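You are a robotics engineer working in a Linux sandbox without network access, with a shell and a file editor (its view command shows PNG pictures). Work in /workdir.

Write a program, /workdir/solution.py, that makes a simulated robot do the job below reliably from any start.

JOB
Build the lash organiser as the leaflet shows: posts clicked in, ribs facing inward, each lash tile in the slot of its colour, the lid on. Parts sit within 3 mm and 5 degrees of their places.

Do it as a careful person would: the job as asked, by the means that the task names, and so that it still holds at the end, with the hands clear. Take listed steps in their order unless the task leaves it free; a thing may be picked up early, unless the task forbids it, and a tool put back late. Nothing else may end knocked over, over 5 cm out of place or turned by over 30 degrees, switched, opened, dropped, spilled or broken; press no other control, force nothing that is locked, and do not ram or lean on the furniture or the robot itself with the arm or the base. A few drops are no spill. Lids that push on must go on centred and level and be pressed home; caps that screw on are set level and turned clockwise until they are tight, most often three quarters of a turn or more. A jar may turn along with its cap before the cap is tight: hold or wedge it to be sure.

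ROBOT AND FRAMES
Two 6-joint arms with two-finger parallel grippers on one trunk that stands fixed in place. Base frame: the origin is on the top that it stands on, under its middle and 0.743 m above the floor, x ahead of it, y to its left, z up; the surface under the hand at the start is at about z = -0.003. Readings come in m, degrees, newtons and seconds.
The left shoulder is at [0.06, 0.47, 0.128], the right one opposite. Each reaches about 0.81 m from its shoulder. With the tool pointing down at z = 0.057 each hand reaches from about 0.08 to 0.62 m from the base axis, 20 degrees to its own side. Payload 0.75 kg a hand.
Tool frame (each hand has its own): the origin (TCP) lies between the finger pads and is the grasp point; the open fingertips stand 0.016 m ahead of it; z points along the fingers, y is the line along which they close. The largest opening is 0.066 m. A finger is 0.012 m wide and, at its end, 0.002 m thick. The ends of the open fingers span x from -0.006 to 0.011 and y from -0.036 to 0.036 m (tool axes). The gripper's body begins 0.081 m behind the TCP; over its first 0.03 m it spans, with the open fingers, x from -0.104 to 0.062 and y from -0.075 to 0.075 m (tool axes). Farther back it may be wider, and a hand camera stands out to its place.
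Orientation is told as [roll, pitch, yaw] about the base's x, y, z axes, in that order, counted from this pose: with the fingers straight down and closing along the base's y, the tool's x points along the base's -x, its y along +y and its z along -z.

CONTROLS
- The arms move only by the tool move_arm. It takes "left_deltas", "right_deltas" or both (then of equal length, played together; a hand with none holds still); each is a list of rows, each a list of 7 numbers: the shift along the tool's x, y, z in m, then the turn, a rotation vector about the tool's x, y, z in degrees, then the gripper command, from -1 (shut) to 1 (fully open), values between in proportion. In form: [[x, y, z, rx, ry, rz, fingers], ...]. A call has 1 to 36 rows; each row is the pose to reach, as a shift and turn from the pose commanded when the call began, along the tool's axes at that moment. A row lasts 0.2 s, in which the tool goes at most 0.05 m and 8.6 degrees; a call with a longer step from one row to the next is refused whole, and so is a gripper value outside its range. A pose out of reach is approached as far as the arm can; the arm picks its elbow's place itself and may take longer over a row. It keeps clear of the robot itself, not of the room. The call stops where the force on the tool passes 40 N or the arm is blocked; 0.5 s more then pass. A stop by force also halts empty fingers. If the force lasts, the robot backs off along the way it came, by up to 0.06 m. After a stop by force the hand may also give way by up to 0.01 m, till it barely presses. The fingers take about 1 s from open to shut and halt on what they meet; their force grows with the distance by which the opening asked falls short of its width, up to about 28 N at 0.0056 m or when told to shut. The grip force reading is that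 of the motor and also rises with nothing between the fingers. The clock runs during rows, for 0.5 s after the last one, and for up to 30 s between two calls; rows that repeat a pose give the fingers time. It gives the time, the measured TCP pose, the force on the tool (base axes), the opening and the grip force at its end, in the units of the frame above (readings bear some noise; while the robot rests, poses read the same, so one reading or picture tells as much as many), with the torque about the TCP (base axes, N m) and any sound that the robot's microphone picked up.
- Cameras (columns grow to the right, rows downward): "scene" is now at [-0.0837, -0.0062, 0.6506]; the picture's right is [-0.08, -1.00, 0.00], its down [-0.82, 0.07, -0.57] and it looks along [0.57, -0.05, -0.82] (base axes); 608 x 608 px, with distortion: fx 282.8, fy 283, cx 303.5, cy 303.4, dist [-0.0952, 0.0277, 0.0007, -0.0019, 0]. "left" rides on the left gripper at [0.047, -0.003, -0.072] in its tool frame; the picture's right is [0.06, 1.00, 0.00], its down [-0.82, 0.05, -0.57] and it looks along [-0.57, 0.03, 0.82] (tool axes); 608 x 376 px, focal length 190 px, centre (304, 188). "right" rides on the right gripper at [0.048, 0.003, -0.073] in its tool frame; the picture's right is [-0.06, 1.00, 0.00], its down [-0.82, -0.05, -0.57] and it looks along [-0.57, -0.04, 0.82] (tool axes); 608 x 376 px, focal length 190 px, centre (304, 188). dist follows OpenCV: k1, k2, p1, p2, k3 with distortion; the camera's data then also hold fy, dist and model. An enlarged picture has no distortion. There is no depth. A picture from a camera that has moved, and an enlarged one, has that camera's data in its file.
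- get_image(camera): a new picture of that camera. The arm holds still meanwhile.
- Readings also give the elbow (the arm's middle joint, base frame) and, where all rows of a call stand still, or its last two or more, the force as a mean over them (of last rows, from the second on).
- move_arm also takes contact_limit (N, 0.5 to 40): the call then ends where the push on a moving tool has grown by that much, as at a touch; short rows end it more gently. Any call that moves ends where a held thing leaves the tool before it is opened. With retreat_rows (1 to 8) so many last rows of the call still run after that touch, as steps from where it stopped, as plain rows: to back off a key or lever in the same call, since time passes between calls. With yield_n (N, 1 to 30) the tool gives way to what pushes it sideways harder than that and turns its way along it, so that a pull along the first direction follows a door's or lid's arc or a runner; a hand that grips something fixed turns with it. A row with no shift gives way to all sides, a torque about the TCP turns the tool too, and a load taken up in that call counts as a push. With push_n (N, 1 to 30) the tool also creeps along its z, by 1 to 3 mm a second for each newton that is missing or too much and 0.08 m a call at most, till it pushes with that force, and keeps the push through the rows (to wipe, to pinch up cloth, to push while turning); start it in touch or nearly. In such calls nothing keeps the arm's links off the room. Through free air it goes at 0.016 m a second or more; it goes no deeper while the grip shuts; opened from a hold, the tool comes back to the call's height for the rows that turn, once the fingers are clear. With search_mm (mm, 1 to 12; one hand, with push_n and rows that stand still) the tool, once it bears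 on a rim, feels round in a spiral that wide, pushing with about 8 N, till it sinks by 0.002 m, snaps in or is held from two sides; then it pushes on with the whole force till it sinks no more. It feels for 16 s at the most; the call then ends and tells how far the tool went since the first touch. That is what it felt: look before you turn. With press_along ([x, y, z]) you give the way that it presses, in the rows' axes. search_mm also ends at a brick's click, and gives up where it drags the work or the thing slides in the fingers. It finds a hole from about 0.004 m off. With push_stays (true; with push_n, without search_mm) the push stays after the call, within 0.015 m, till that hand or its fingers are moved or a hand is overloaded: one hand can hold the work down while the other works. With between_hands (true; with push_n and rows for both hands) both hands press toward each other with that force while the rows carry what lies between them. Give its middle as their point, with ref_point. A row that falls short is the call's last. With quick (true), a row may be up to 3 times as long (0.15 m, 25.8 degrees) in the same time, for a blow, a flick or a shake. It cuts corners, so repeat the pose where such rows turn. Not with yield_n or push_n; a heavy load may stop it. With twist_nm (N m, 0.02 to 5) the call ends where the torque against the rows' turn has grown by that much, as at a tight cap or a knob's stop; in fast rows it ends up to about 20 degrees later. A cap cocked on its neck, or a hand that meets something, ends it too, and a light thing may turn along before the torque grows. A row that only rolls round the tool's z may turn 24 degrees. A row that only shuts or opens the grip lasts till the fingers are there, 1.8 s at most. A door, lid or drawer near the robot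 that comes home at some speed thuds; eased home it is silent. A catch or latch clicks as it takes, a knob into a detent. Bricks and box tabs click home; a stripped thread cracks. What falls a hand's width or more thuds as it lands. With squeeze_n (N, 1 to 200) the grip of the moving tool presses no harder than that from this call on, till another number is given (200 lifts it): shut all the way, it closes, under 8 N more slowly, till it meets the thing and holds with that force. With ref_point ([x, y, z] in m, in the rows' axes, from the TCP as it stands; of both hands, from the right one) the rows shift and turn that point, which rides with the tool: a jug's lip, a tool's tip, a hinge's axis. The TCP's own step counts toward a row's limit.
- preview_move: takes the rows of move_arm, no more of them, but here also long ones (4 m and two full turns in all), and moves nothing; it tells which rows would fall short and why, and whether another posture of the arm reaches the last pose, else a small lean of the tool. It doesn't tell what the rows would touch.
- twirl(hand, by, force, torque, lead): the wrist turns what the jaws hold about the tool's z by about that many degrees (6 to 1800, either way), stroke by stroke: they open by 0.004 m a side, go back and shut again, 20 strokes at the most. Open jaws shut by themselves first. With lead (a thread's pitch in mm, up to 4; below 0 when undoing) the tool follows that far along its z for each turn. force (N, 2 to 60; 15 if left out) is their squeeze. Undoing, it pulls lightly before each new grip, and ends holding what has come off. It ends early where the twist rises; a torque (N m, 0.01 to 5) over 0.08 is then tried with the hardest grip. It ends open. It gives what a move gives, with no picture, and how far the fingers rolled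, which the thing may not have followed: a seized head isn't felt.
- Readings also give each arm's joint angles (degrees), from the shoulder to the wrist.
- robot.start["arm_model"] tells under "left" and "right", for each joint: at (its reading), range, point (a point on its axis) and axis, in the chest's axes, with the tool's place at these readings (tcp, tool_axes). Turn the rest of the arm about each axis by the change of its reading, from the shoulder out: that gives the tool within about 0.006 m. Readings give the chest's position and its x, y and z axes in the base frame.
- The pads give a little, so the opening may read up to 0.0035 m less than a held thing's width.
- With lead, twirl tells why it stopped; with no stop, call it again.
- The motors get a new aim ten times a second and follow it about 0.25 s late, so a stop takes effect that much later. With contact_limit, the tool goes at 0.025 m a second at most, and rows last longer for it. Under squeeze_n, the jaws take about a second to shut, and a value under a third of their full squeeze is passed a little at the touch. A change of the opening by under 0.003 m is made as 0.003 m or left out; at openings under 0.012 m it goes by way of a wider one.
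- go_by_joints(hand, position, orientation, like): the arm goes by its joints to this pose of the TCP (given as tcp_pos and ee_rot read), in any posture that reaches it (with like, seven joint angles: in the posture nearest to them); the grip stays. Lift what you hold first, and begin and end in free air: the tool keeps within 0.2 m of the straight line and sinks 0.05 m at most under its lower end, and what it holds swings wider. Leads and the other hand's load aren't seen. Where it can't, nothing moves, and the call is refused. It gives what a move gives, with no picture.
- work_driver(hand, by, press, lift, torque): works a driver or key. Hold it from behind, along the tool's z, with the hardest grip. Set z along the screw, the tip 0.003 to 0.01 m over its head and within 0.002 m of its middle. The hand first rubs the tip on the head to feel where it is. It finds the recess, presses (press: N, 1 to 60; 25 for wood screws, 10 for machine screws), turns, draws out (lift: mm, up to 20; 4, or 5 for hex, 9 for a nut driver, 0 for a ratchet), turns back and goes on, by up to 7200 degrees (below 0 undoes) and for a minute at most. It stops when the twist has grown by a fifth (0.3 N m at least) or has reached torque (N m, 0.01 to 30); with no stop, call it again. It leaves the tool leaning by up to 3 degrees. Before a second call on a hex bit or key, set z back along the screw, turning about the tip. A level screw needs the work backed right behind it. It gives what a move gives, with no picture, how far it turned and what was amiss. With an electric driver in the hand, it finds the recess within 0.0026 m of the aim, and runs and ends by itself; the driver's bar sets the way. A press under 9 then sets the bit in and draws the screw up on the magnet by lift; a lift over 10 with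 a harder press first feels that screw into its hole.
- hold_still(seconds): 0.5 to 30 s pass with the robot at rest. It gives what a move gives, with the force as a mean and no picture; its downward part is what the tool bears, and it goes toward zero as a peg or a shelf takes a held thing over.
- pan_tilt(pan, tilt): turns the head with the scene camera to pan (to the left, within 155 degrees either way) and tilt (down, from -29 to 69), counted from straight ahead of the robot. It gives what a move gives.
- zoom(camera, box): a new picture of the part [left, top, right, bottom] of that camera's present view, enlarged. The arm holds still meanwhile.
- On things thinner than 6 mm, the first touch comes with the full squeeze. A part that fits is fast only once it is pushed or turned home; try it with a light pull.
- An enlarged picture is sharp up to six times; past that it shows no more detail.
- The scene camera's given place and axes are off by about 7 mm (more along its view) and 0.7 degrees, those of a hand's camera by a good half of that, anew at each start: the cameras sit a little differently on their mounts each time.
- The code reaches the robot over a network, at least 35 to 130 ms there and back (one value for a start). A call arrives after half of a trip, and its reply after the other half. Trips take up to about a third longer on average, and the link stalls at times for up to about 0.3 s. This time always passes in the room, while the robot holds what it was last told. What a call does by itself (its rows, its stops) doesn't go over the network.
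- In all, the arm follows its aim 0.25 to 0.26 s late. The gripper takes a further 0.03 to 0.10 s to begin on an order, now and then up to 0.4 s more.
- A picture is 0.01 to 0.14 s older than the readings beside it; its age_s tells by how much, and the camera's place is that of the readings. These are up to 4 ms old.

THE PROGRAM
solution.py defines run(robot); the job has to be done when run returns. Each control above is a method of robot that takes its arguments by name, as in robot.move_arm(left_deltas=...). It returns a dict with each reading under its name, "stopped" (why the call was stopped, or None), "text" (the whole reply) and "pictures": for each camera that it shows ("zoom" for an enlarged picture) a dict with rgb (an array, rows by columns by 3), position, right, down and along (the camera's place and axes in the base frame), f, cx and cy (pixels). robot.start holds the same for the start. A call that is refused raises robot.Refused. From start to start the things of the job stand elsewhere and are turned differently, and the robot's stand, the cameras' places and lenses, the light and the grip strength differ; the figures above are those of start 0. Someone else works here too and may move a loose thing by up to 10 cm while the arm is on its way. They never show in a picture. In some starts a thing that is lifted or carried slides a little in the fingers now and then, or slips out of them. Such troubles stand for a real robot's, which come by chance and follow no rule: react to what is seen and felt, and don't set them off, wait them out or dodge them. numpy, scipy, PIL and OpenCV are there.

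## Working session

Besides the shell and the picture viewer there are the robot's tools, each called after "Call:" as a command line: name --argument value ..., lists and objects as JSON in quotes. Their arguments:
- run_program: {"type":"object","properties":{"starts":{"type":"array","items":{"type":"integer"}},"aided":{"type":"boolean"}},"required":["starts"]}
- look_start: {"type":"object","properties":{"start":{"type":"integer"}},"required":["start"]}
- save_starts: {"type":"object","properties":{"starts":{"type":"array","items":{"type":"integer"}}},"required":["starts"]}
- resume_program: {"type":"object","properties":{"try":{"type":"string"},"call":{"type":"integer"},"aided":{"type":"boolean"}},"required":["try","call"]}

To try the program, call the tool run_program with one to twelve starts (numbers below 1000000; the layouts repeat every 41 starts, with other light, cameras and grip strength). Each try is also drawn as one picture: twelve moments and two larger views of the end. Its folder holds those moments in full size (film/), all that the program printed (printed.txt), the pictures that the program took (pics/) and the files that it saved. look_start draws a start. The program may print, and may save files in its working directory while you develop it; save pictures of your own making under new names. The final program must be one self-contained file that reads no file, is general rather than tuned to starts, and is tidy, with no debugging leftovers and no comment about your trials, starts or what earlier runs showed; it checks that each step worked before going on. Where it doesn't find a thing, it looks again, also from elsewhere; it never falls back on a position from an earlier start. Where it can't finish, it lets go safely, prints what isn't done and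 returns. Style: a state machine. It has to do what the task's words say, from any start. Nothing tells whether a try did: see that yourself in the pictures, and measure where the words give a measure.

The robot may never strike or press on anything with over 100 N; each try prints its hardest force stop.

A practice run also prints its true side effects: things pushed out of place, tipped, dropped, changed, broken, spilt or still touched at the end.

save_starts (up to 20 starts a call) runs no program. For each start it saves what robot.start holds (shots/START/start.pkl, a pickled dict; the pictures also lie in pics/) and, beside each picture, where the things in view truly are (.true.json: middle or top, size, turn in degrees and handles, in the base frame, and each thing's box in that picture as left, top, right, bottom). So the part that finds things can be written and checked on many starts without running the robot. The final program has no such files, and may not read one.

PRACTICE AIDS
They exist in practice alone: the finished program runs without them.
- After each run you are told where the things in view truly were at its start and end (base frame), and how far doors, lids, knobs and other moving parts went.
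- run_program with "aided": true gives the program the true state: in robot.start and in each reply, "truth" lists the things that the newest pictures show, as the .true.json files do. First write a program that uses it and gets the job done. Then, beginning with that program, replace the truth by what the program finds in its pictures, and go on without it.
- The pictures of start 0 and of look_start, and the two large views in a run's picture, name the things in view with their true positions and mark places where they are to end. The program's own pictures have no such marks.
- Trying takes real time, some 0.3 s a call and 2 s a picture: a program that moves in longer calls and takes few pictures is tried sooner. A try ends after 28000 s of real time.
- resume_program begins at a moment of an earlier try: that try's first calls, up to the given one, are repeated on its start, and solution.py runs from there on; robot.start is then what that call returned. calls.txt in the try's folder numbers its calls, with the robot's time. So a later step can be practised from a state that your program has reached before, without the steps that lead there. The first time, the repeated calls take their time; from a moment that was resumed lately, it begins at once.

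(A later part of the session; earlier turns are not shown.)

View /workdir/start0/pics/000_scene.png

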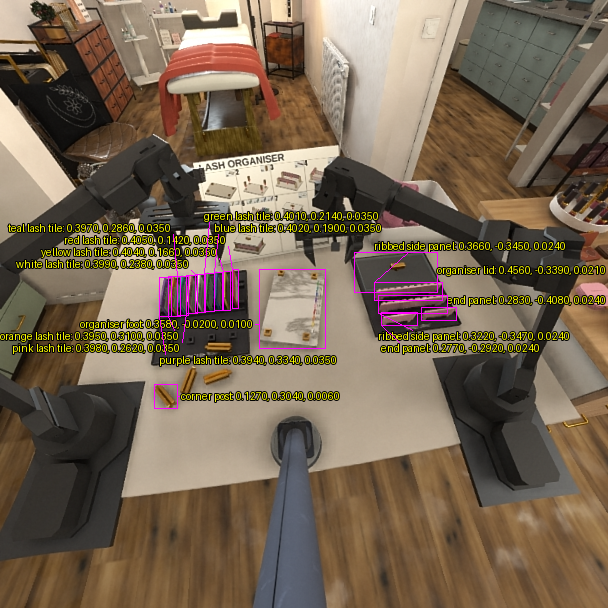

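Call:
run_program --starts '[0,1,3,6,8,12]' --aided true

```text
start 0: the program ran to its end; ended at 584 s after 329 calls; force stops 0; side effects: organiser post is still touched; picture: runs/012_start0/film.png
truly, at the start (base frame, m): organiser foot middle [0.358, -0.02, 0.01], turned -12.0 degrees; ribbed side panel middle [0.366, -0.345, 0.024], turned -87.0 degrees; end panel middle [0.283, -0.408, 0.024], turned -87.0 degrees; ribbed side panel middle [0.322, -0.347, 0.024], turned -87.0 degrees; end panel middle [0.277, -0.292, 0.024], turned -87.0 degrees; white lash tile middle [0.399, 0.238, 0.035], turned 3.0 degrees; yellow lash tile middle [0.404, 0.166, 0.035], turned 3.0 degrees; orange lash tile middle [0.395, 0.31, 0.035], turned 3.0 degrees; red lash tile middle [0.405, 0.142, 0.035], turned 3.0 degrees; pink lash tile middle [0.398, 0.262, 0.035], turned 3.0 degrees; purple lash tile middle [0.394, 0.334, 0.035], turned 3.0 degrees; blue lash tile middle [0.402, 0.19, 0.035], turned 3.0 degrees; teal lash tile middle [0.397, 0.286, 0.035], turned 3.0 degrees; green lash tile middle [0.401, 0.214, 0.035], turned 3.0 degrees; organiser lid middle [0.456, -0.339, 0.021], turned -87.0 degrees; corner post middle [0.127, 0.304, 0.006], turned 44.0 degrees
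truly, at the end (base frame, m): organiser foot middle [0.194, -0.007, 0.033], turned 21.0 degrees; ribbed side panel middle [0.366, -0.345, 0.024], turned -87.0 degrees; end panel middle [0.283, -0.408, 0.024], turned -87.0 degrees; ribbed side panel middle [0.322, -0.347, 0.024], turned -87.0 degrees; end panel middle [0.277, -0.292, 0.024], turned -87.0 degrees; white lash tile middle [0.399, 0.238, 0.035], turned 3.0 degrees; yellow lash tile middle [0.404, 0.166, 0.035], turned 3.0 degrees; orange lash tile middle [0.395, 0.31, 0.035], turned 3.0 degrees; red lash tile middle [0.405, 0.143, 0.035], turned 3.0 degrees; pink lash tile middle [0.398, 0.262, 0.035], turned 3.0 degrees; purple lash tile middle [0.394, 0.334, 0.035], turned 3.0 degrees; blue lash tile middle [0.402, 0.19, 0.035], turned 3.0 degrees; teal lash tile middle [0.397, 0.286, 0.035], turned 3.0 degrees; green lash tile middle [0.401, 0.214, 0.035], turned 3.0 degrees; organiser lid middle [0.456, -0.339, 0.021], turned -87.0 degrees; corner post middle [0.31, -0.01, 0.049], turned -159.0 degrees
pick: the post is not where it was
carry: the right arm was stopped on its way
carry: the post or the foot is not where it should be
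seated 3 calls 329 real 724

start 1: the program ran to its end; ended at 451 s after 260 calls; force stops 0; side effects: organiser post is still touched; picture: runs/012_start1/film.png
truly, at the start (base frame, m): organiser foot middle [0.305, -0.01, 0.013], turned 117.0 degrees; ribbed side panel middle [0.333, -0.322, 0.027], turned -87.0 degrees; end panel middle [0.25, -0.384, 0.027], turned -87.0 degrees; ribbed side panel middle [0.289, -0.324, 0.027], turned -87.0 degrees; end panel middle [0.245, -0.268, 0.027], turned -87.0 degrees; white lash tile middle [0.396, 0.279, 0.038], turned 1.0 degrees; yellow lash tile middle [0.396, 0.207, 0.038], turned 1.0 degrees; orange lash tile middle [0.395, 0.351, 0.038], turned 1.0 degrees; red lash tile middle [0.397, 0.183, 0.038], turned 1.0 degrees; pink lash tile middle [0.395, 0.303, 0.038], turned 1.0 degrees; purple lash tile middle [0.394, 0.375, 0.038], turned 1.0 degrees; blue lash tile middle [0.396, 0.231, 0.038], turned 1.0 degrees; teal lash tile middle [0.395, 0.327, 0.038], turned 1.0 degrees; green lash tile middle [0.396, 0.255, 0.038], turned 1.0 degrees; organiser lid middle [0.423, -0.318, 0.024], turned -87.0 degrees; corner post middle [0.197, 0.233, 0.009], turned -97.0 degrees
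truly, at the end (base frame, m): organiser foot middle [0.233, -0.038, 0.013], turned 169.0 degrees; ribbed side panel middle [0.333, -0.322, 0.027], turned -87.0 degrees; end panel middle [0.25, -0.384, 0.027], turned -87.0 degrees; ribbed side panel middle [0.289, -0.324, 0.027], turned -87.0 degrees; end panel middle [0.245, -0.268, 0.027], turned -87.0 degrees; white lash tile middle [0.396, 0.279, 0.038], turned 1.0 degrees; yellow lash tile middle [0.396, 0.207, 0.038], turned 1.0 degrees; orange lash tile middle [0.395, 0.351, 0.038], turned 1.0 degrees; red lash tile middle [0.397, 0.183, 0.038], turned 1.0 degrees; pink lash tile middle [0.395, 0.303, 0.038], turned 1.0 degrees; purple lash tile middle [0.394, 0.375, 0.038], turned 1.0 degrees; blue lash tile middle [0.396, 0.231, 0.038], turned 1.0 degrees; teal lash tile middle [0.395, 0.327, 0.038], turned 1.0 degrees; green lash tile middle [0.396, 0.255, 0.038], turned 1.0 degrees; organiser lid middle [0.423, -0.318, 0.024], turned -87.0 degrees; corner post middle [0.122, -0.072, 0.051], turned -101.0 degrees
back_out: the post does not go in
seated 3 calls 260 real 540

start 3: the program ran to its end; ended at 107 s after 46 calls; force stops 0; side effects: organiser lid is still touched; picture: runs/012_start3/film.png
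truly, at the start (base frame, m): organiser foot middle [0.275, -0.064, 0.005], turned -27.0 degrees; ribbed side panel middle [0.351, -0.354, 0.019], turned -87.0 degrees; end panel middle [0.268, -0.417, 0.019], turned -87.0 degrees; ribbed side panel middle [0.307, -0.356, 0.019], turned -87.0 degrees; end panel middle [0.261, -0.301, 0.019], turned -87.0 degrees; white lash tile middle [0.352, 0.245, 0.03], turned 7.0 degrees; yellow lash tile middle [0.36, 0.173, 0.03], turned 7.0 degrees; orange lash tile middle [0.344, 0.316, 0.03], turned 7.0 degrees; red lash tile middle [0.363, 0.149, 0.03], turned 7.0 degrees; pink lash tile middle [0.349, 0.269, 0.03], turned 7.0 degrees; purple lash tile middle [0.341, 0.34, 0.03], turned 7.0 degrees; blue lash tile middle [0.357, 0.197, 0.03], turned 7.0 degrees; teal lash tile middle [0.346, 0.292, 0.03], turned 7.0 degrees; green lash tile middle [0.355, 0.221, 0.03], turned 7.0 degrees; organiser lid middle [0.44, -0.349, 0.016], turned -87.0 degrees; corner post middle [0.082, 0.127, 0.001], turned -68.0 degrees
truly, at the end (base frame, m): organiser foot middle [0.275, -0.064, 0.005], turned -27.0 degrees; ribbed side panel middle [0.351, -0.354, 0.019], turned -87.0 degrees; end panel middle [0.268, -0.417, 0.019], turned -87.0 degrees; ribbed side panel middle [0.307, -0.356, 0.019], turned -87.0 degrees; end panel middle [0.261, -0.301, 0.019], turned -87.0 degrees; white lash tile middle [0.352, 0.245, 0.03], turned 7.0 degrees; yellow lash tile middle [0.36, 0.173, 0.03], turned 7.0 degrees; orange lash tile middle [0.344, 0.316, 0.03], turned 7.0 degrees; red lash tile middle [0.363, 0.149, 0.03], turned 7.0 degrees; pink lash tile middle [0.349, 0.269, 0.03], turned 7.0 degrees; purple lash tile middle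 [0.341, 0.34, 0.03], turned 7.0 degrees; blue lash tile middle [0.357, 0.197, 0.03], turned 7.0 degrees; teal lash tile middle [0.346, 0.292, 0.03], turned 7.0 degrees; green lash tile middle [0.355, 0.221, 0.03], turned 7.0 degrees; organiser lid middle [0.274, -0.058, 0.114], turned 153.0 degrees; corner post middle [0.082, 0.127, 0.001], turned -68.0 degrees
seated 0 calls 46 real 113

start 6: the program ran to its end; ended at 273 s after 181 calls; force stops 0; side effects: organiser post is still touched; picture: runs/012_start6/film.png
truly, at the start (base frame, m): organiser foot middle [0.276, -0.064, 0.011], turned 166.0 degrees; ribbed side panel middle [0.302, -0.353, 0.025], turned -91.0 degrees; end panel middle [0.215, -0.409, 0.025], turned -91.0 degrees; ribbed side panel middle [0.258, -0.352, 0.025], turned -91.0 degrees; end panel middle [0.217, -0.293, 0.025], turned -91.0 degrees; white lash tile middle [0.368, 0.237, 0.036], turned -1.0 degrees; yellow lash tile middle [0.367, 0.165, 0.036], turned -1.0 degrees; orange lash tile middle [0.368, 0.309, 0.036], turned -1.0 degrees; red lash tile middle [0.367, 0.141, 0.036], turned -1.0 degrees; pink lash tile middle [0.368, 0.261, 0.036], turned -1.0 degrees; purple lash tile middle [0.369, 0.333, 0.036], turned -1.0 degrees; blue lash tile middle [0.367, 0.189, 0.036], turned -1.0 degrees; teal lash tile middle [0.368, 0.285, 0.036], turned -1.0 degrees; green lash tile middle [0.367, 0.213, 0.036], turned -1.0 degrees; organiser lid middle [0.392, -0.354, 0.022], turned -91.0 degrees; corner post middle [0.153, 0.125, 0.007], turned 72.0 degrees
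truly, at the end (base frame, m): organiser foot middle [0.284, -0.036, 0.011], turned 179.0 degrees; ribbed side panel middle [0.302, -0.353, 0.025], turned -91.0 degrees; end panel middle [0.215, -0.409, 0.025], turned -91.0 degrees; ribbed side panel middle [0.258, -0.352, 0.025], turned -91.0 degrees; end panel middle [0.217, -0.293, 0.025], turned -91.0 degrees; white lash tile middle [0.368, 0.237, 0.036], turned -1.0 degrees; yellow lash tile middle [0.367, 0.165, 0.036], turned -1.0 degrees; orange lash tile middle [0.368, 0.309, 0.036], turned -1.0 degrees; red lash tile middle [0.367, 0.141, 0.036], turned -1.0 degrees; pink lash tile middle [0.368, 0.261, 0.036], turned -1.0 degrees; purple lash tile middle [0.369, 0.333, 0.036], turned -1.0 degrees; blue lash tile middle [0.367, 0.189, 0.036], turned -1.0 degrees; teal lash tile middle [0.368, 0.285, 0.036], turned -1.0 degrees; green lash tile middle [0.367, 0.213, 0.036], turned -1.0 degrees; organiser lid middle [0.392, -0.354, 0.022], turned -91.0 degrees; corner post middle [0.153, 0.125, 0.007], turned 72.0 degrees
back_out: the post does not go in
seated 0 calls 181 real 349

start 8: the program ran to its end; ended at 345 s after 225 calls; force stops 0; side effects: organiser post is still touched; picture: runs/012_start8/film.png
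truly, at the start (base frame, m): organiser foot middle [0.346, -0.084, 0.011], turned -54.0 degrees; ribbed side panel middle [0.332, -0.381, 0.025], turned -92.0 degrees; end panel middle [0.244, -0.436, 0.025], turned -92.0 degrees; ribbed side panel middle [0.288, -0.38, 0.025], turned -92.0 degrees; end panel middle [0.248, -0.32, 0.025], turned -92.0 degrees; white lash tile middle [0.418, 0.196, 0.036], turned -2.0 degrees; yellow lash tile middle [0.416, 0.124, 0.036], turned -2.0 degrees; orange lash tile middle [0.421, 0.268, 0.036], turned -2.0 degrees; red lash tile middle [0.415, 0.1, 0.036], turned -2.0 degrees; pink lash tile middle [0.419, 0.22, 0.036], turned -2.0 degrees; purple lash tile middle [0.422, 0.292, 0.036], turned -2.0 degrees; blue lash tile middle [0.417, 0.148, 0.036], turned -2.0 degrees; teal lash tile middle [0.42, 0.244, 0.036], turned -2.0 degrees; green lash tile middle [0.418, 0.172, 0.036], turned -2.0 degrees; organiser lid middle [0.422, -0.384, 0.022], turned -92.0 degrees; corner post middle [0.136, 0.104, 0.007], turned 106.0 degrees
truly, at the end (base frame, m): organiser foot middle [0.255, -0.07, 0.011], turned -5.0 degrees; ribbed side panel middle [0.332, -0.381, 0.025], turned -92.0 degrees; end panel middle [0.244, -0.436, 0.025], turned -92.0 degrees; ribbed side panel middle [0.288, -0.38, 0.025], turned -92.0 degrees; end panel middle [0.248, -0.32, 0.025], turned -92.0 degrees; white lash tile middle [0.418, 0.196, 0.036], turned -2.0 degrees; yellow lash tile middle [0.416, 0.124, 0.036], turned -2.0 degrees; orange lash tile middle [0.421, 0.268, 0.036], turned -2.0 degrees; red lash tile middle [0.415, 0.1, 0.036], turned -2.0 degrees; pink lash tile middle [0.419, 0.22, 0.036], turned -2.0 degrees; purple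 lash tile middle [0.422, 0.292, 0.036], turned -2.0 degrees; blue lash tile middle [0.417, 0.148, 0.036], turned -2.0 degrees; teal lash tile middle [0.42, 0.244, 0.036], turned -2.0 degrees; green lash tile middle [0.418, 0.172, 0.036], turned -2.0 degrees; organiser lid middle [0.422, -0.384, 0.022], turned -92.0 degrees; corner post middle [0.353, -0.123, 0.049], turned 85.0 degrees
enter: the right hand does not settle
seated 1 calls 225 real 389

start 12: the program ran to its end; ended at 895 s after 537 calls; force stops 0; side effects: none; picture: runs/012_start12/film.png
truly, at the start (base frame, m): organiser foot middle [0.336, -0.035, 0.006], turned -99.0 degrees; ribbed side panel middle [0.348, -0.356, 0.02], turned -91.0 degrees; end panel middle [0.261, -0.412, 0.02], turned -91.0 degrees; ribbed side panel middle [0.304, -0.355, 0.02], turned -91.0 degrees; end panel middle [0.262, -0.296, 0.02], turned -91.0 degrees; white lash tile middle [0.396, 0.257, 0.031], turned 2.0 degrees; yellow lash tile middle [0.398, 0.185, 0.031], turned 2.0 degrees; orange lash tile middle [0.394, 0.328, 0.031], turned 2.0 degrees; red lash tile middle [0.399, 0.161, 0.031], turned 2.0 degrees; pink lash tile middle [0.395, 0.28, 0.031], turned 2.0 degrees; purple lash tile middle [0.393, 0.352, 0.031], turned 2.0 degrees; blue lash tile middle [0.398, 0.209, 0.031], turned 2.0 degrees; teal lash tile middle [0.395, 0.304, 0.031], turned 2.0 degrees; green lash tile middle [0.397, 0.233, 0.031], turned 2.0 degrees; organiser lid middle [0.438, -0.357, 0.017], turned -91.0 degrees; corner post middle [0.279, 0.149, 0.008], turned -12.0 degrees
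truly, at the end (base frame, m): organiser foot middle [0.249, -0.046, 0.006], turned -147.0 degrees; ribbed side panel middle [0.225, -0.01, 0.03], turned -147.0 degrees; end panel middle [0.166, -0.105, 0.03], turned -57.0 degrees; ribbed side panel middle [0.278, -0.09, 0.03], turned 33.0 degrees; end panel middle [0.338, 0.004, 0.03], turned 123.0 degrees; white lash tile middle [0.318, -0.006, 0.041], turned -57.0 degrees; yellow lash tile middle [0.301, -0.018, 0.041], turned 123.0 degrees; orange lash tile middle [0.285, -0.028, 0.041], turned -57.0 degrees; red lash tile middle [0.399, 0.161, 0.031], turned 2.0 degrees; pink lash tile middle [0.395, 0.28, 0.031], turned 2.0 degrees; purple lash tile middle [0.393, 0.352, 0.031], turned 2.0 degrees; blue lash tile middle [0.397, 0.209, 0.031], turned 2.0 degrees; teal lash tile middle [0.395, 0.304, 0.031], turned 2.0 degrees; green lash tile middle [0.397, 0.233, 0.031], turned 2.0 degrees; organiser lid middle [0.438, -0.357, 0.017], turned -91.0 degrees; corner post middle [0.311, 0.047, 0.043], turned 123.0 degrees
seated 11 calls 537 real 1167
```

```bash
cd /workdir && ./lg 012_start6 20 999
```

```text
[20] fit ok sup 0.7 sur 0.7 n 396 
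[20] fit ok sup 0.7 sur 1.1 n 562 foot:0.7/109
[20] fit ok sup 0.7 sur 1.7 n 1057 foot:0.8/267
[24] fit ok sup 0.8 sur 2.1 n 412 
[24] fit ok sup 0.7 sur 2.8 n 417 foot:0.8/83
[24] fit ok sup 0.7 sur 1.8 n 642 foot:0.9/248 panel tray:0.4/164
[27] fit ok sup 0.6 sur 1.0 n 402 :0.4/207
[27] fit ok sup 0.9 sur 1.4 n 267 foot:0.8/60
[27] fit ok sup 0.7 sur 1.4 n 717 foot:0.8/148
[30] fit ok sup 0.7 sur 0.6 n 406 
[30] fit ok sup 0.8 sur 1.8 n 742 foot:0.6/75
[30] fit ok sup 0.7 sur 1.3 n 1091 foot:0.8/179
[31] choose done 0 foot [276.9 -64.0 12.9] 166.0 t=71 cpu=7
[31] drag 
[34] fit ok sup 0.8 sur 0.9 n 237 foot:0.8/96
[36] poise calls 1 above 6.2 
[37] dip F [-2.2 -3.5 2.5]
[39] grip 17.0 
[42] fit ok sup 0.9 sur 2.1 n 396 foot:0.9/396
[45] fit ok sup 0.9 sur 1.9 n 392 foot:0.9/392
[48] fit ok sup 0.9 sur 1.8 n 400 foot:0.9/400
[53] fit ok sup 0.9 sur 1.3 n 470 foot:0.9/467
[53] choose done 0 foot [286.3 -33.9 13.1] 179.6 t=113 cpu=8
[53] pick post at [175.5 248.4 5.9] axis [-0.2 -0.9 0. ] left pads [0. 0. 42.] tilt -52 open 23 q [-79. 24. 109. 15. 82. 19.]
[57] fit ok sup 0.6 sur 2.7 n 824 tile tray:0.4/403 *post:0.8/42
[60] poise calls 1 above 6.9 [0.0 -3.2 6.4]
[61] dip [-0.4 -1.5 0.5] F [0.4 1.3 2.7]
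[63] grip 17.0 [-0.6 -1.2 0.8 ]
[64] carry 
[68] fit ok sup 0.7 sur 3.0 n 1812 foot:0.8/573 *post:0.7/286
[68] seen [-0.8 -1.4 31.2 0.0 0.3 -0.5] inhand [1.2 -0.1 0.5 0.4 0.5 0.4] open 17.0
[68] enter 
[71] poise calls 2 above 6.1 [-0.0 0.4 14.4 0.3 -0.2 0.0]
[72] dip [-0.5 1.5 7.9 0.3 0.1 0.2] F [0.9 -0.6 3.9]
[73] dip [-0.9 1.1 5.8 0.1 0.3 0.2] F [-1.2 1.9 3.4]
[74] dip [-0.8 1.1 5.8 0.1 0.3 0.2] F [-1.4 1.6 2. ]
[74] push_down 
[83] press False calls 9 [-5.1 0.3 -0.9 -0.0 1.2 0.1] F [[-1.4, 1.6, 2.0], [0.6, -0.5, 6.6], [-0.7, 0.1, 8.9], [-2.4, 0.6, 12.2], [-0.9, 0.6, 17.3], [-3.5, 5.0, 20.0], [3
[86] fit ok sup 0.7 sur 2.2 n 1567 foot:0.9/351 *post:0.7/279
[86] seen [-3.8 0.4 0.3 -0.1 -0.3 -0.2] inhand [0.5 -0.1 0.0 0.8 -1.1 0.5] open 17.0
[86] back_out 
[87] carry 
[91] fit ok sup 0.7 sur 2.0 n 1804 foot:0.9/569 *post:0.7/277
[91] seen [0.0 -2.2 32.0 -0.1 0.1 -0.3] inhand [0.4 -0.1 -0.2 0.9 -1.0 0.7] open 17.0
[91] enter 
[96] poise calls 4 above 4.1 [0.8 -0.3 13.4 0.3 -0.3 -0.1]
[97] dip [0.4 -1.5 6.6 -0.1 -0.0 -0.4] F [-1.7 1.3 3.7]
[98] dip [0.2 -1.6 5.7 -0.0 0.1 -0.4] F [-2.6 3.3 3. ]
[99] dip [0.2 -1.6 5.7 -0.0 0.1 -0.4] F [-3.1 3.3 2.8]
[99] push_down 
[107] press False calls 8 [-3.0 -2.7 0.3 -0.0 0.8 -0.8] F [[-3.1, 3.3, 2.8], [2.5, -0.7, 6.0], [4.0, -3.6, 9.9], [-4.1, 5.5, 12.2], [4.1, -3.0, 18.8], [3.8, -3.7, 22.5], 
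[110] fit ok sup 0.8 sur 1.7 n 1571 foot:0.9/337 *post:0.8/253
[110] seen [-2.4 -2.4 0.5 0.0 -0.3 -0.6 ] inhand [0.2 -0.1 -0.4 0.7 -2.2 0.7] open 17.0
[110] back_out 
[111] carry 
[115] fit ok sup 0.8 sur 3.0 n 1826 foot:0.9/570 *post:0.7/269
[115] seen [-0.2 -2.5 30.8 0.0 0.0 -0.4] inhand [0.2 -0.1 -0.4 0.7 -2.0 0.6] open 17.0
[115] enter 
[119] poise calls 3 above 5.9 [-0.0 0.8 14.3 0.6 -0.1 0.1]
[120] dip [-0.4 0.9 8.0 0.4 0.1 0.1] F [1.4 -1.4 3.7]
[121] dip [-0.7 0.7 5.9 0.3 0.3 0.2 ] F [-1.5 1.4 2.8]
[122] dip [-0.7 0.6 5.9 0.3 0.3 0.2 ] F [-1. 2.4 2.9]
[122] push_down 
[130] press False calls 8 [-4.1 -1.0 0.3 0.1 1.0 -0.2] F [[-1.0, 2.4, 2.9], [-0.1, -0.5, 5.8], [-2.5, 0.4, 9.8], [3.2, -2.9, 12.4], [-4.5, 6.1, 15.6], [-5.0, 7.1, 21.2], 
[133] fit ok sup 0.8 sur 2.2 n 1572 foot:0.9/329 *post:0.8/260
[133] seen [-3.6 -1.0 0.5 0.0 -0.3 -0.3] inhand [0.0 -0.2 -0.6 0.9 -3.5 0.5] open 17.0
[133] back_out 
[134] carry 
[138] fit ok sup 0.8 sur 2.4 n 1835 foot:0.9/568 *post:0.8/259
[138] seen [0.0 -1.5 32.5 0.3 0.2 0.1 ] inhand [-0.0 -0.1 -0.8 0.4 -3.3 0.3] open 17.0
[138] enter 
[141] poise calls 2 above 4.5 [1.1 0.3 14.1 0.1 -0.3 0.0]
[142] dip [-0.2 0.6 5.6 -0.1 0.3 0.1] F [1.4 -1. 3.4]
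[143] dip [-0.0 0.2 5.0 -0.2 0.3 0.2 ] F [-3.8 4.8 2. ]
[143] push_down 
[151] press False calls 8 [-4.2 -0.5 0.3 -0.1 1.0 -0.2] F [[-3.8, 4.8, 2.0], [0.8, -0.5, 7.1], [-1.1, -0.2, 9.3], [-0.6, 0.6, 12.8], [-4.4, 4.9, 16.6], [0.3, 1.1, 21.2], 
[154] fit ok sup 0.8 sur 2.1 n 1588 foot:0.9/363 *post:0.8/240
[154] seen [-3.2 -0.3 0.4 -0.0 -0.2 -0.6] inhand [-0.2 -0.1 -0.9 0.7 -4.5 0.6] open 17.0
[154] back_out 
[155] carry 
[159] fit ok sup 0.7 sur 1.5 n 1871 foot:0.8/575 *post:0.7/270
[159] seen [0.0 -1.2 31.5 0.2 -0.0 -0.1] inhand [-0.3 -0.1 -0.9 0.7 -4.4 0.7] open 17.0
[159] enter 
[168] poise calls 8 above 3.0 [1.1 0.1 12.7 0.3 -0.5 -0.1]
[169] dip [-0.4 -0.0 5.1 0.2 0.1 -0.3] F [-4.1 5.1 2.2]
[169] push_down 
[177] press False calls 8 [-4.1 -1.6 0.2 0.0 0.9 -0.7 ] F [[-4.1, 5.1, 2.2], [-2.5, 3.8, 4.5], [3.9, -3.7, 12.0], [-1.5, 1.5, 12.3], [-1.7, -0.1, 14.8], [3.8, -2.8, 22.5]
[180] fit ok sup 0.8 sur 1.6 n 1569 foot:0.9/353 *post:0.7/265
[180] seen [-3.3 -1.5 0.3 0.0 -0.2 -0.5] inhand [-0.2 -0.2 -1.0 0.8 -5.6 0.6] open 17.0
[180] back_out 
[181] SETBACK Setback('the post does not go in')
[181] recover 
```

```bash
cd /workdir && ./lg 012_start8 60 999; echo; ./lg 012_start1 130 999
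```

```text
[60] grip 17.0 
[63] fit ok sup 0.9 sur 2.8 n 355 foot:0.9/302
[66] fit ok sup 0.9 sur 3.5 n 354 foot:0.9/302
[69] fit ok sup 0.9 sur 3.6 n 360 foot:0.9/308
[72] fit ok sup 0.9 sur 3.5 n 323 foot:0.9/277
[75] fit ok sup 0.9 sur 3.6 n 286 foot:0.9/271
[78] fit ok sup 0.8 sur 3.5 n 300 foot:0.8/300
[84] fit ok sup 0.9 sur 1.4 n 448 foot:0.9/448
[84] choose done 0 foot [247.5 -62.5 13.6 ] -5.3 t=168 cpu=11
[84] pick post at [122.5 132.3 6.7] axis [0.2 -0.9 -0. ] left pads [0. 0. 42.] tilt -52 open 30 q [-78. 43. 73. -3. 102. -3.]
[88] fit ok sup 0.7 sur 1.9 n 468 foot:0.9/76 tile tray:0.3/198 *post:0.9/45
[92] poise calls 2 above 5.3 [0.9 -1.8 4.9]
[93] dip [0.8 -0.0 1.0] F [0. 2.6 2.9]
[95] grip 17.0 [0.9 0.1 0.8]
[96] carry 
[100] fit ok sup 0.7 sur 3.0 n 2063 foot:0.9/589 *post:0.9/271
[100] seen [0.6 1.0 29.2 0.1 -1.8 0.2] inhand [0.8 -0. 2.1 -0.2 -1.1 -0.2] open 17.0
[100] enter 
[103] poise calls 2 above 3.6 [0.8 0.3 12.9 0.5 -0.2 -0.3]
[104] dip [-0.3 -0.0 4.6 0.0 0.2 -0.3] F [-7.9 10.1 1.2]
[104] push_down 
[109] SOUND heard: snap
[110] press True calls 6 [-1.8 -0.1 -0.2 -0.0 0.7 -0.4] F [[-7.9, 10.1, 1.2], [3.0, -4.3, 6.5], [0.7, -1.0, 9.0], [0.1, 0.5, 11.9], [7.1, -8.4, 16.2], [5.1, -9.5, 18.6], 
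[113] fit ok sup 0.7 sur 2.1 n 1829 foot:0.9/410 *post:0.9/278
[113] seen [0.1 0.0 0.0 0.1 -0.9 -0.4] inhand [0.1 0.0 2.4 -0.5 -2.6 -0.1] open 17.0
[113] release 
[115] choose done 1 foot [247.6 -62.2 13.4] -5.2 t=232 cpu=13
[115] pick post at [244.5 99.0 12.4] axis [0. -0. 1.] right pads [0. 0. 42.] tilt -28 open 30 q [73. 35. 75. -6. 43. 12.]
[118] fit ok sup 0.7 sur 1.8 n 703 *post:0.9/73
[149] poise calls 29 above 5.8 [-3.1 0.7 5.0]
[150] dip [-6.4 0.1 0.8] F [1.6 5.6 3.4]
[152] grip 17.0 [-7.1 -0.1 0.5]
[153] carry 
[157] fit ok sup 0.8 sur 1.4 n 1048 foot:0.8/478 *post:0.8/442
[157] seen [-1.6 -2.8 30.5 -0.1 0.3 0.7] inhand [-2. -0.0 2.0 -0.5 1.3 -0.0] open 17.0
[157] enter 
[163] poise calls 5 above 1.8 [-0.3 -0.1 10.9 1.1 -0.7 0.0]
[164] dip [-0.5 -1.0 7.0 0.9 -0.7 0.1] F [1.2 -0.1 5.8]
[165] dip [-0.5 -0.8 6.8 1. -0.8 0.2] F [2.9 4.1 5.7]
[166] dip [-0.5 -0.8 6.8 1. -0.8 0.2] F [3.3 4.1 5.8]
[166] back_out 
[167] carry 
[171] fit ok sup 0.8 sur 1.0 n 1071 foot:0.8/487 *post:0.8/448
[171] seen [-1.7 -1.6 31.4 0.1 -0.2 0.8 ] inhand [-2.0 -0.0 2.0 -0.5 1.8 -0.1] open 17.0
[171] enter 
[186] poise calls 14 above 1.7 [-0.4 -0.5 10.8 0.6 -1.0 0.5]
[187] dip [-0.9 -1.8 7.7 0.4 -0.9 0.6] F [0.9 -0.1 5.8]
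[188] dip [-0.6 -1.4 6.9 0.6 -1.0 0.8] F [1. 0.9 4.9]
[189] dip [-0.6 -1.1 6.4 0.9 -1. 0.9] F [1.9 2.9 4.6]
[189] back_out 
[190] carry 
[194] fit ok sup 0.8 sur 1.1 n 1074 foot:0.8/492 *post:0.9/444
[194] seen [-2.5 -1.9 31.1 0.7 -0.2 0.5] inhand [-2.0 -0.0 2.0 -0.1 2.1 -0.1] open 17.0
[194] enter 
[225] SETBACK Setback('the right hand does not settle')
[225] recover 

[131] poise calls 1 above 6.7 [0.7 -2.3 6.6]
[132] dip [-0.2 -0.4 0.8] F [-0.7 1.4 1.8]
[134] grip 16.8 [-0.1 -0.4 0.8]
[135] carry 
[135] hand_over 
[141] fit ok sup 0.9 sur 2.8 n 1939 foot:0.9/238 *post:0.9/579
[141] seen [-107.6 89. 147.3 -53.6 36.4 30.8] inhand [0.0 0.0 0.0 0.0 -0.2 -0.1] open 16.8
[146] fit ok sup 0.9 sur 1.5 n 1875 foot:0.9/292 *post:0.9/591
[146] seen [-107.5 88.8 147.3 -53.6 36.4 30.9 ] inhand [0.0 0.0 0.0 -0. -0.1 -0.1] open 16.8
[150] grip 16.9 [-107.5 88.8 147.3 -53.6 36.4 30.9 ]
[153] carry after handover pads [0. 0. 42.] tilt -52
[158] fit ok sup 0.8 sur 1.5 n 755 foot:0.8/366 *post:0.9/351
[158] seen [0.1 0.6 31.7 0.3 -0.3 0.1] inhand [0.3 -0.0 0.2 0.0 -0.1 -0.2] open 16.9
[158] enter 
[161] poise calls 2 above 4.0 [1.1 -0.3 13.0 -0.2 -0.8 0.1]
[162] dip [-0.3 0.1 6.7 0.1 0.0 0.0] F [-1.6 -4. 3.9]
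[163] dip [-0.4 0.2 6.7 0.2 0.1 0.0] F [-1.3 -3.9 5.4]
[164] dip [-0.4 0.2 6.7 0.2 0.1 0.0] F [-1.5 -3.9 4.5]
[164] back_out 
[165] carry after handover pads [0. 0. 42.] tilt -52
[168] fit ok sup 0.8 sur 1.4 n 794 foot:0.9/388 *post:0.9/358 panel tray:0.0/48
[168] seen [-1.7 0.8 24.7 0.2 0.1 0.3] inhand [0.4 -0.0 0.2 0.0 -0.1 -0.2] open 16.9
[168] enter 
[170] poise calls 1 above 4.6 [0.8 -0.6 13.4 -0.2 -0.5 0.1]
[171] dip [-0.4 -0.1 6.3 0.2 0.4 0.0] F [0.1 0.5 4.2]
[172] dip [-0.1 0.2 5.0 0.3 0.5 0. ] F [-3.8 -3.2 2.9]
[172] push_down 
[177] SOUND heard: snap
[178] press True calls 6 [-0.2 -0.1 0.2 -0.5 0.5 0.1] F [[-3.8, -3.2, 2.9], [0.2, 1.1, 4.3], [-0.6, -0.2, 9.3], [-0.8, 0.0, 13.8], [-0.9, -2.2, 17.1], [1.2, 1.9, 19.7], [
[181] fit ok sup 0.9 sur 0.7 n 597 foot:0.9/281 *post:0.9/310
[181] seen [-0.0 0.0 0.1 -0.0 0.4 0.1] inhand [0.5 -0.0 0.2 0.1 -0.6 -0.3] open 16.9
[181] release 
[183] choose done 3 foot [230. -39.3 14.2] 168.7 t=391 cpu=17
[183] pick post at [239.8 418.7 5.8] axis [0.9 0.1 -0.0] left pads [-7.4 0. 49. ] tilt -68 open 23 q [-6. 8. 127. -6. 68. -11.]
[186] fit ok sup 0.5 sur 1.8 n 359 tile tray:0.4/309 *post:0.9/46
[190] poise calls 2 above 5.3 [2.3 -0.7 5.3]
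[191] dip [0.0 -0.4 -0.3] F [-3.8 0.6 2.4]
[193] grip 16.8 [0.0 -0.3 -0.3]
[194] carry 
[194] hand_over 
[200] fit ok sup 0.9 sur 2.4 n 1707 *post:0.9/404 foot:0.4/5
[200] seen [-13.9 200.9 139.9 0.2 7.5 10.6] inhand [0.6 0.0 -1.0 0.1 -0.6 0.2] open 16.8
[205] fit ok sup 0.9 sur 1.7 n 1438 *post:0.9/341 foot:0.2/12
[205] seen [-13.9 200.8 139.8 0.2 7.4 10.7] inhand [0.6 0.0 -1.1 0.0 -0.6 0.1] open 16.8
[209] grip 17.1 [-13.9 200.8 139.8 0.2 7.4 10.7]
[212] carry after handover pads [0. 0. 25.] tilt -52
[216] fit ok sup 0.9 sur 1.7 n 1108 foot:0.9/604 *post:0.9/407
[216] seen [-0.3 -0.8 30.6 -0.1 -0.0 0.4] inhand [-0.2 -0.0 1.2 -0.1 -0.0 0.3] open 17.1
[216] enter 
[218] poise calls 1 above 4.6 [0.3 0.4 13.5 0.5 -0.4 -0.1]
[219] dip [0.2 -0.8 6.0 -0.1 -0.3 -0.1] F [-3.1 -4.4 3.5]
[220] dip [0.2 -0.8 6.0 -0.1 -0.3 -0.1] F [-2.2 -3.8 1.5]
[221] dip [0.2 -0.8 6.0 -0.1 -0.3 -0.1] F [-3.6 -2.7 2.6]
[221] back_out 
[222] carry after handover pads [0. 0. 25.] tilt -52
[225] fit ok sup 0.9 sur 1.0 n 1015 foot:0.9/579 *post:0.9/398
[225] seen [0.0 -1.5 23.9 -0.2 -0.3 0.0] inhand [-0.2 -0.0 1.2 -0.0 -0.0 0.3] open 17.1
[225] enter 
[227] poise calls 1 above 4.8 [0.1 0.3 13.8 0.2 -0.3 -0.0]
[228] dip [0.0 -0.8 6.4 -0.4 -0.2 -0.0] F [-1.6 -3.8 3.5]
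[229] dip [0.0 -0.8 6.4 -0.4 -0.2 -0.0] F [-2.5 -4.2 4.6]
[230] dip [0.0 -0.8 6.4 -0.4 -0.2 -0.0] F [-1.8 -3.7 3.1]
[230] back_out 
[231] carry after handover pads [0. 0. 25.] tilt -52
[234] fit ok sup 0.9 sur 0.7 n 1012 foot:0.9/576 *post:0.9/397
[234] seen [-0.1 -1.8 24.0 -0.4 -0.2 0.1] inhand [-0.2 -0.0 1.3 -0.1 -0.0 0.2] open 17.1
[234] enter 
[236] poise calls 1 above 4.3 [0.3 0.4 13.1 0.4 -0.2 0.0]
[237] dip [0.1 -0.8 6.7 -0.2 -0.0 -0.0] F [-3.4 -6.6 3.7]
[238] dip [0.1 -0.8 6.7 -0.2 -0.0 -0.0] F [-3.2 -5.6 3.1]
[239] dip [0.1 -0.8 6.7 -0.2 -0.0 -0.0] F [-3. -4.9 2.3]
[239] back_out 
[240] carry after handover pads [0. 0. 25.] tilt -52
[243] fit ok sup 0.9 sur 1.4 n 1022 foot:0.9/580 *post:0.9/407
[243] seen [-0.0 -1.2 24.1 -0.4 0.0 0.0] inhand [-0.2 -0.0 1.3 -0.0 -0.0 0.2] open 17.1
[243] enter 
[246] poise calls 2 above 4.8 [0.2 0.4 13.8 0.5 -0.1 0.1 ]
[247] dip [0.0 -0.2 6.9 -0.0 -0.1 -0.1] F [0.7 1.8 2.8]
[248] dip [0.1 -0.3 6.1 -0.1 -0.0 -0.1] F [-4.2 -4.7 3.5]
[249] dip [0.1 -0.3 6.1 -0.1 -0.0 -0.1] F [-3. -5.3 2.9]
[249] back_out 
[250] carry after handover pads [0. 0. 25.] tilt -52
[253] fit ok sup 0.9 sur 0.7 n 1015 foot:0.9/577 *post:0.9/404
[253] seen [-0.0 -1.4 24.4 -0.1 -0.0 0. ] inhand [-0.2 -0.0 1.2 -0.0 -0.0 0.2] open 17.1
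[253] enter 
[256] poise calls 2 above 2.5 [0.5 0.0 11.1 0.5 -0.2 -0.1]
[257] dip [0.5 -0.9 6.7 0.0 -0.1 -0.1] F [-2. -5. 2.9]
[258] dip [0.5 -0.9 6.7 0.0 -0.1 -0.1] F [-2.5 -3.4 3.4]
[259] dip [0.5 -0.9 6.7 0.0 -0.1 -0.1] F [-2.6 -3.9 3.6]
[259] back_out 
[260] SETBACK Setback('the post does not go in')
[260] recover 
```

```bash
cd /workdir && ./lg 012_start0 60 999
```

```text
[62] poise calls 2 above 6.5 [-0.3 -3.7 6.8]
[63] dip [-0.0 0.5 0.4] F [0.3 3.5 1.7]
[65] grip 17.1 [-0.1 1.1 0.6]
[66] carry 
[71] fit ok sup 0.8 sur 3.8 n 1653 foot:0.9/477 *post:0.9/276
[71] seen [-3.1 1.1 31.4 0.6 -0.0 0.7 ] inhand [0.1 -0.0 -1.1 -1.1 -0.7 0.2] open 17.1
[71] enter 
[77] poise calls 5 above 4.2 [-0.0 0.2 13.1 -0.2 -0.3 0.2]
[78] dip [-0.3 1.0 7.2 0.3 -0.3 0.1] F [-3.2 8.4 4.7]
[79] dip [-0.3 1.0 7.2 0.3 -0.3 0.1] F [-2.7 11.9 3.5]
[80] dip [-0.3 1.0 7.1 0.3 -0.3 0.1] F [-3.1 11.3 3. ]
[80] back_out 
[81] carry 
[84] fit ok sup 0.8 sur 1.3 n 1484 foot:0.9/431 *post:0.9/277
[84] seen [-0.4 1.6 23.5 0.4 -0.2 0.2] inhand [0.1 -0.0 -1.2 -1.2 -0.7 0.1] open 17.1
[84] enter 
[90] poise calls 5 above 3.0 [-0.0 -0.2 12. -0.6 -0.4 0.1]
[91] dip [-0.4 0.3 6.7 -0.2 -0.2 0.1 ] F [-0.8 2.4 2.4]
[92] dip [-0.5 0.4 6.4 -0.1 -0.2 0.0] F [-2.9 9.8 1.5]
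[93] dip [-0.5 0.4 6.4 -0.1 -0.2 0.0] F [-2.4 8.1 2.8]
[93] back_out 
[94] carry 
[97] fit ok sup 0.8 sur 1.1 n 1496 foot:0.9/437 *post:0.9/275
[97] seen [-0.4 1.3 23.8 -0.1 -0.1 0.0] inhand [0.1 -0.0 -1.2 -1.0 -0.7 0.0] open 17.1
[97] enter 
[100] poise calls 2 above 2.5 [-0.4 -0.6 11.1 -0.4 -0.1 -0. ]
[101] dip [-1.0 -0.0 4.6 0.0 -0.0 -0.1] F [-0.6 2.7 1.9]
[101] push_down 
[106] SOUND heard: snap
[107] press True calls 6 [-0.9 -0.1 0.0 0.0 0.6 -0.1] F [[-0.6, 2.7, 1.9], [-0.8, 4.5, 7.1], [-0.1, 4.2, 9.9], [0.2, 2.9, 13.1], [1.6, -5.8, 18.1], [2.7, -6.0, 20.4], [1.
[110] fit ok sup 0.8 sur 1.3 n 1013 foot:0.9/219 *post:0.9/236
[110] seen [-0.0 -0.0 0.2 0.0 0.0 -0.4] inhand [-0.0 -0.0 -1.1 -0.9 -1.3 0.3] open 17.1
[110] release 
[112] choose done 1 foot [254.3 6.7 11.1] 18.4 t=221 cpu=11
[112] pick post at [183.3 243.8 3.6] axis [-0.9 0.2 -0.0] left pads [0. 0. 42.] tilt -52 open 30 q [-105. -2. 154. 59. 47. 40.]
[115] fit no sup 0.7 sur 1.9 n 561 foot:0.8/45 *post:0.0/41
[115] SETBACK Setback('the post is not where it was')
[115] recover 
[117] survey 
[121] fit ok sup 0.8 sur 0.8 n 707 foot:0.8/73
[122] fit ok sup 0.8 sur 0.8 n 595 foot:0.8/110
[124] fit ok sup 0.8 sur 1.4 n 762 foot:0.9/392
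[125] fit ok sup 0.8 sur 5.1 n 2359 foot:0.6/11
[126] fit ok sup 0.8 sur 2.9 n 1588 
[127] choose done 1 foot [254.2 6.3 11.1] 18.5 t=257 cpu=15
[127] pick post at [173.6 156.7 3.4] axis [-0.2 0.9 -0.0] left pads [0. 0. 14.] tilt 90 open 30 q [-69. 7. 126. -2. 46. 7.]
[130] fit ok sup 0.8 sur 1.6 n 663 foot:0.8/46 *post:0.9/53
[133] poise calls 1 above 6.1 [0.9 -2.6 6.1 ]
[134] dip [0.3 -1.1 0.9] F [-1. 1.2 3.6]
[136] grip 17.3 [0.1 -0.9 0.7]
[137] carry 
[137] hand_over 
[144] fit ok sup 0.8 sur 4.7 n 2170 foot:0.9/436 *post:0.9/479
[144] seen [-54.1 170.8 152.8 -30.0 57.4 -19.3] inhand [1.5 -0. -1.1 -0.6 -0.7 0.0] open 17.3
[149] fit ok sup 0.8 sur 1.2 n 2033 foot:0.9/414 *post:0.9/482
[149] seen [-54.1 170.7 152.9 -30.1 57.4 -19.4] inhand [1.5 0.0 -1.1 -0.7 -0.6 -0.0] open 17.3
[153] grip 17.1 [-54.1 170.7 152.9 -30.1 57.4 -19.4]
[157] carry after handover pads [0. 0. 42.] tilt -52
[162] fit ok sup 0.8 sur 1.4 n 984 foot:0.9/403 *post:0.9/363
[162] seen [-0.5 -1.8 32.2 0.0 -0.1 -0.1 ] inhand [1.3 -0.0 -0.8 0.1 -0.0 -0.0] open 17.1
[162] enter 
[165] poise calls 2 above 4.5 [0.8 -1.2 13.1 -0.4 -0.4 -0.0]
[166] dip [-0.3 0.3 4.7 0.5 0.3 -0.0] F [-3.2 -5. 2.2]
[166] push_down 
[171] SOUND heard: snap
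[172] press True calls 6 [-0.1 -0.7 0.2 -0.0 0.7 0.0] F [[-3.2, -5.0, 2.2], [-3.3, -5.6, 4.8], [3.0, 4.3, 10.5], [-3.0, -4.2, 13.3], [-1.7, -2.5, 17.3], [1.8, 0.0, 22.6],
[175] fit ok sup 0.8 sur 2.0 n 861 foot:0.9/418 *post:0.9/331
[175] seen [-0.0 0.0 -0.2 0.7 0.5 0.0] inhand [1.5 -0.0 -0.0 0.1 -0.9 -0.1] open 17.1
[175] release 
[177] choose done 2 foot [254.2 6.4 11.7 ] 18.5 t=392 cpu=18
[177] pick post at [243.9 209.0 9.4] axis [-0.0 -1. -0.0] left pads [0. 0. 14.] tilt -90 open 26 q [-58. 8. 123. 3. 48. 34.]
[180] fit ok sup 0.8 sur 2.1 n 793 foot:0.7/31 *post:0.8/47
[184] poise calls 2 above 6.2 [1.1 -1.5 6.1]
[185] dip [0.8 -0.7 1.2] F [0.3 0.7 2.1]
[187] grip 17.3 [0.1 -0.4 0.9]
[188] carry 
[188] hand_over 
[194] fit ok sup 0.8 sur 2.5 n 2028 foot:0.9/302 *post:0.9/507 tile tray:0.3/543
[194] seen [28.3 -125.5 150.4 -41.6 49.3 4.0] inhand [1.3 -0.0 -0.2 -0.4 0.4 -0.1] open 17.3
[199] fit ok sup 0.8 sur 1.4 n 1987 foot:0.9/312 *post:0.9/505
[199] seen [28.2 -125.6 150.5 -41.6 49.3 3.9] inhand [1.3 -0.0 -0.2 -0.4 0.4 -0.1] open 17.3
[203] grip 17.1 [28.2 -125.6 150.5 -41.6 49.3 3.9]
[206] carry after handover pads [0. 0. 42.] tilt -52
[210] fit ok sup 0.8 sur 2.2 n 2576 foot:0.9/360 *post:0.9/325
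[210] seen [1.0 -0.0 30.9 -0.1 0.1 0.0] inhand [0.0 -0.0 0.3 0.1 0.0 0.0] open 17.1
[210] enter 
[214] poise calls 3 above 2.9 [-0.3 -0.4 11.3 -0.1 0.6 -0.1]
[215] dip [-0.0 -0.5 6.7 -0.2 0.4 0.0] F [0.3 0. 2.7]
[216] dip [0.0 -0.4 6.4 -0.2 0.3 -0.0] F [-0.2 -6.2 3.8]
[217] dip [0.0 -0.1 5.1 -0.1 0.2 0.0] F [-1. -4.7 2.3]
[217] push_down 
[223] SOUND heard: snap
[224] press True calls 7 [-0.1 -1.0 0.3 -0.7 0.3 0.1] F [[-1.0, -4.7, 2.3], [0.7, -2.5, 6.2], [-0.6, -6.9, 7.8], [1.0, 5.5, 12.0], [0.2, -0.1, 18.5], [0.4, -1.0, 18.8], [
[227] fit ok sup 0.8 sur 1.9 n 2218 foot:0.9/243 *post:0.8/316
[227] seen [-0.0 0.0 0.2 0.3 0.3 -0.1 ] inhand [-0.3 -0.0 0.2 0.4 -1.0 0.2 ] open 17.1
[227] release 
[229] choose done 3 foot [254.4 6.8 11.9] 18.4 t=513 cpu=22
[229] pick post at [173.4 322.3 4.7] axis [-0.9 0.1 0.0] left pads [0. 0. 14.] tilt 90 open 30 q [-51. -15. 151. -4. 46. -41.]
[233] fit ok sup 0.7 sur 1.3 n 426 *post:0.9/50
[236] poise calls 1 above 5.8 [2.6 -3.3 5.7]
[237] dip [0.4 -0.5 0.2] F [-1.4 2.9 0.7]
[239] grip 17.3 [0.1 -0.2 0.1 ]
[240] carry 
[240] hand_over 
[247] fit ok sup 0.9 sur 2.7 n 2342 foot:0.9/266 *post:0.9/543
[247] seen [52.6 170.4 142.5 -19.0 48.2 -6.6 ] inhand [1.0 -0. -1.1 0.0 -0.7 0.1] open 17.3
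[252] fit ok sup 0.8 sur 1.7 n 2221 foot:0.9/262 *post:0.9/528
[252] seen [52.6 170.4 142.5 -19.0 48.1 -6.7] inhand [1.0 0.0 -1.1 -0.0 -0.7 0.0] open 17.3
[256] grip 17.3 [52.6 170.4 142.5 -19.0 48.1 -6.7]
[260] carry after handover pads [0. 0. 42.] tilt -28
[264] fit ok sup 0.8 sur 1.8 n 1332 foot:0.9/407 *post:0.9/456
[264] seen [0.4 -0.0 32.8 0.2 -0.2 0.2] inhand [0.5 -0.0 0.6 0. 0.4 -0.2] open 17.1
[264] enter 
[269] poise calls 4 above 5.1 [1.3 0.7 14.0 0.3 -0.4 0.0]
[270] dip [-0.2 -0.3 5.2 -0.3 0.2 0.2] F [-1.7 -5. 1.5]
[270] push_down 
[276] SOUND heard: snap
[277] press True calls 7 [-1.0 -4.2 0.3 -1.1 0.4 0.6] F [[-1.7, -5.0, 1.5], [1.4, 5.4, 3.7], [-0.7, 1.5, 8.4], [-0.3, -0.5, 10.4], [-0.3, 1.3, 13.1], [0.9, 5.0, 19.1], [0
[280] fit ok sup 0.8 sur 3.1 n 1060 foot:0.9/265 *post:0.8/435 tile tray:0.4/168
[280] seen [-0.2 -0.1 0.6 3.4 -0.1 -0.0] inhand [-0.0 -0.1 0.4 0.7 -4.1 -0.1] open 17.3
[280] back_out 
[281] carry after handover pads [0. 0. 42.] tilt -28
[282] STOPPED stopped in row 12 (right hand): the held thing left the tool; the commanded pose is now the measured one
[282] SOUND heard: thud
[282] SETBACK Setback('the right arm was stopped on its way')
[282] recover 
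[284] survey 
[289] fit ok sup 0.5 sur 0.5 n 715 foot:0.0/66
[290] fit ok sup 0.6 sur 0.4 n 599 foot:0.0/87
[292] fit ok sup 0.4 sur 1.8 n 801 foot:0.6/314 tile tray:0.4/211 post:0.0/109 post:0.3/91 post:0.1/76
[293] fit ok sup 0.7 sur 5.0 n 2354 foot:0.0/33 post:0.2/72
[294] fit ok sup 0.8 sur 2.8 n 1574 lid:0.3/41
[295] choose done 3 foot [202.9 16.0 11.7] 28.4 t=667 cpu=26
[295] search 
[297] choose done 3 foot [202.9 16.0 11.7] 28.4 t=668 cpu=26
[297] pick post at [98.5 9.7 7. ] axis [-0.0 -0.0 1. ] left pads [0. 0. 42.] tilt -52 open 30 q [-66. 27. 99. -55. 66. 117.]
[301] fit ok sup 0.7 sur 5.0 n 244 foot:0.8/58 *post:0.5/61
[321] poise calls 18 above 8.9 [2.0 -2.2 7.9]
[322] dip [3.7 -2.8 0.6] F [-1.5 7.6 1.2]
[324] grip 17.3 [2.7 -1.6 2.3]
[325] carry 
[329] fit no sup 0.1 sur 2.7 n 1088 foot:0.0/411 post:0.0/308 *post:0.2/369
[329] fit no sup 0.2 sur 3.0 n 959 foot:0.0/388 *post:0.5/316 post:0.0/255
[329] SETBACK Setback('the post or the foot is not where it should be')
[329] recover 
```

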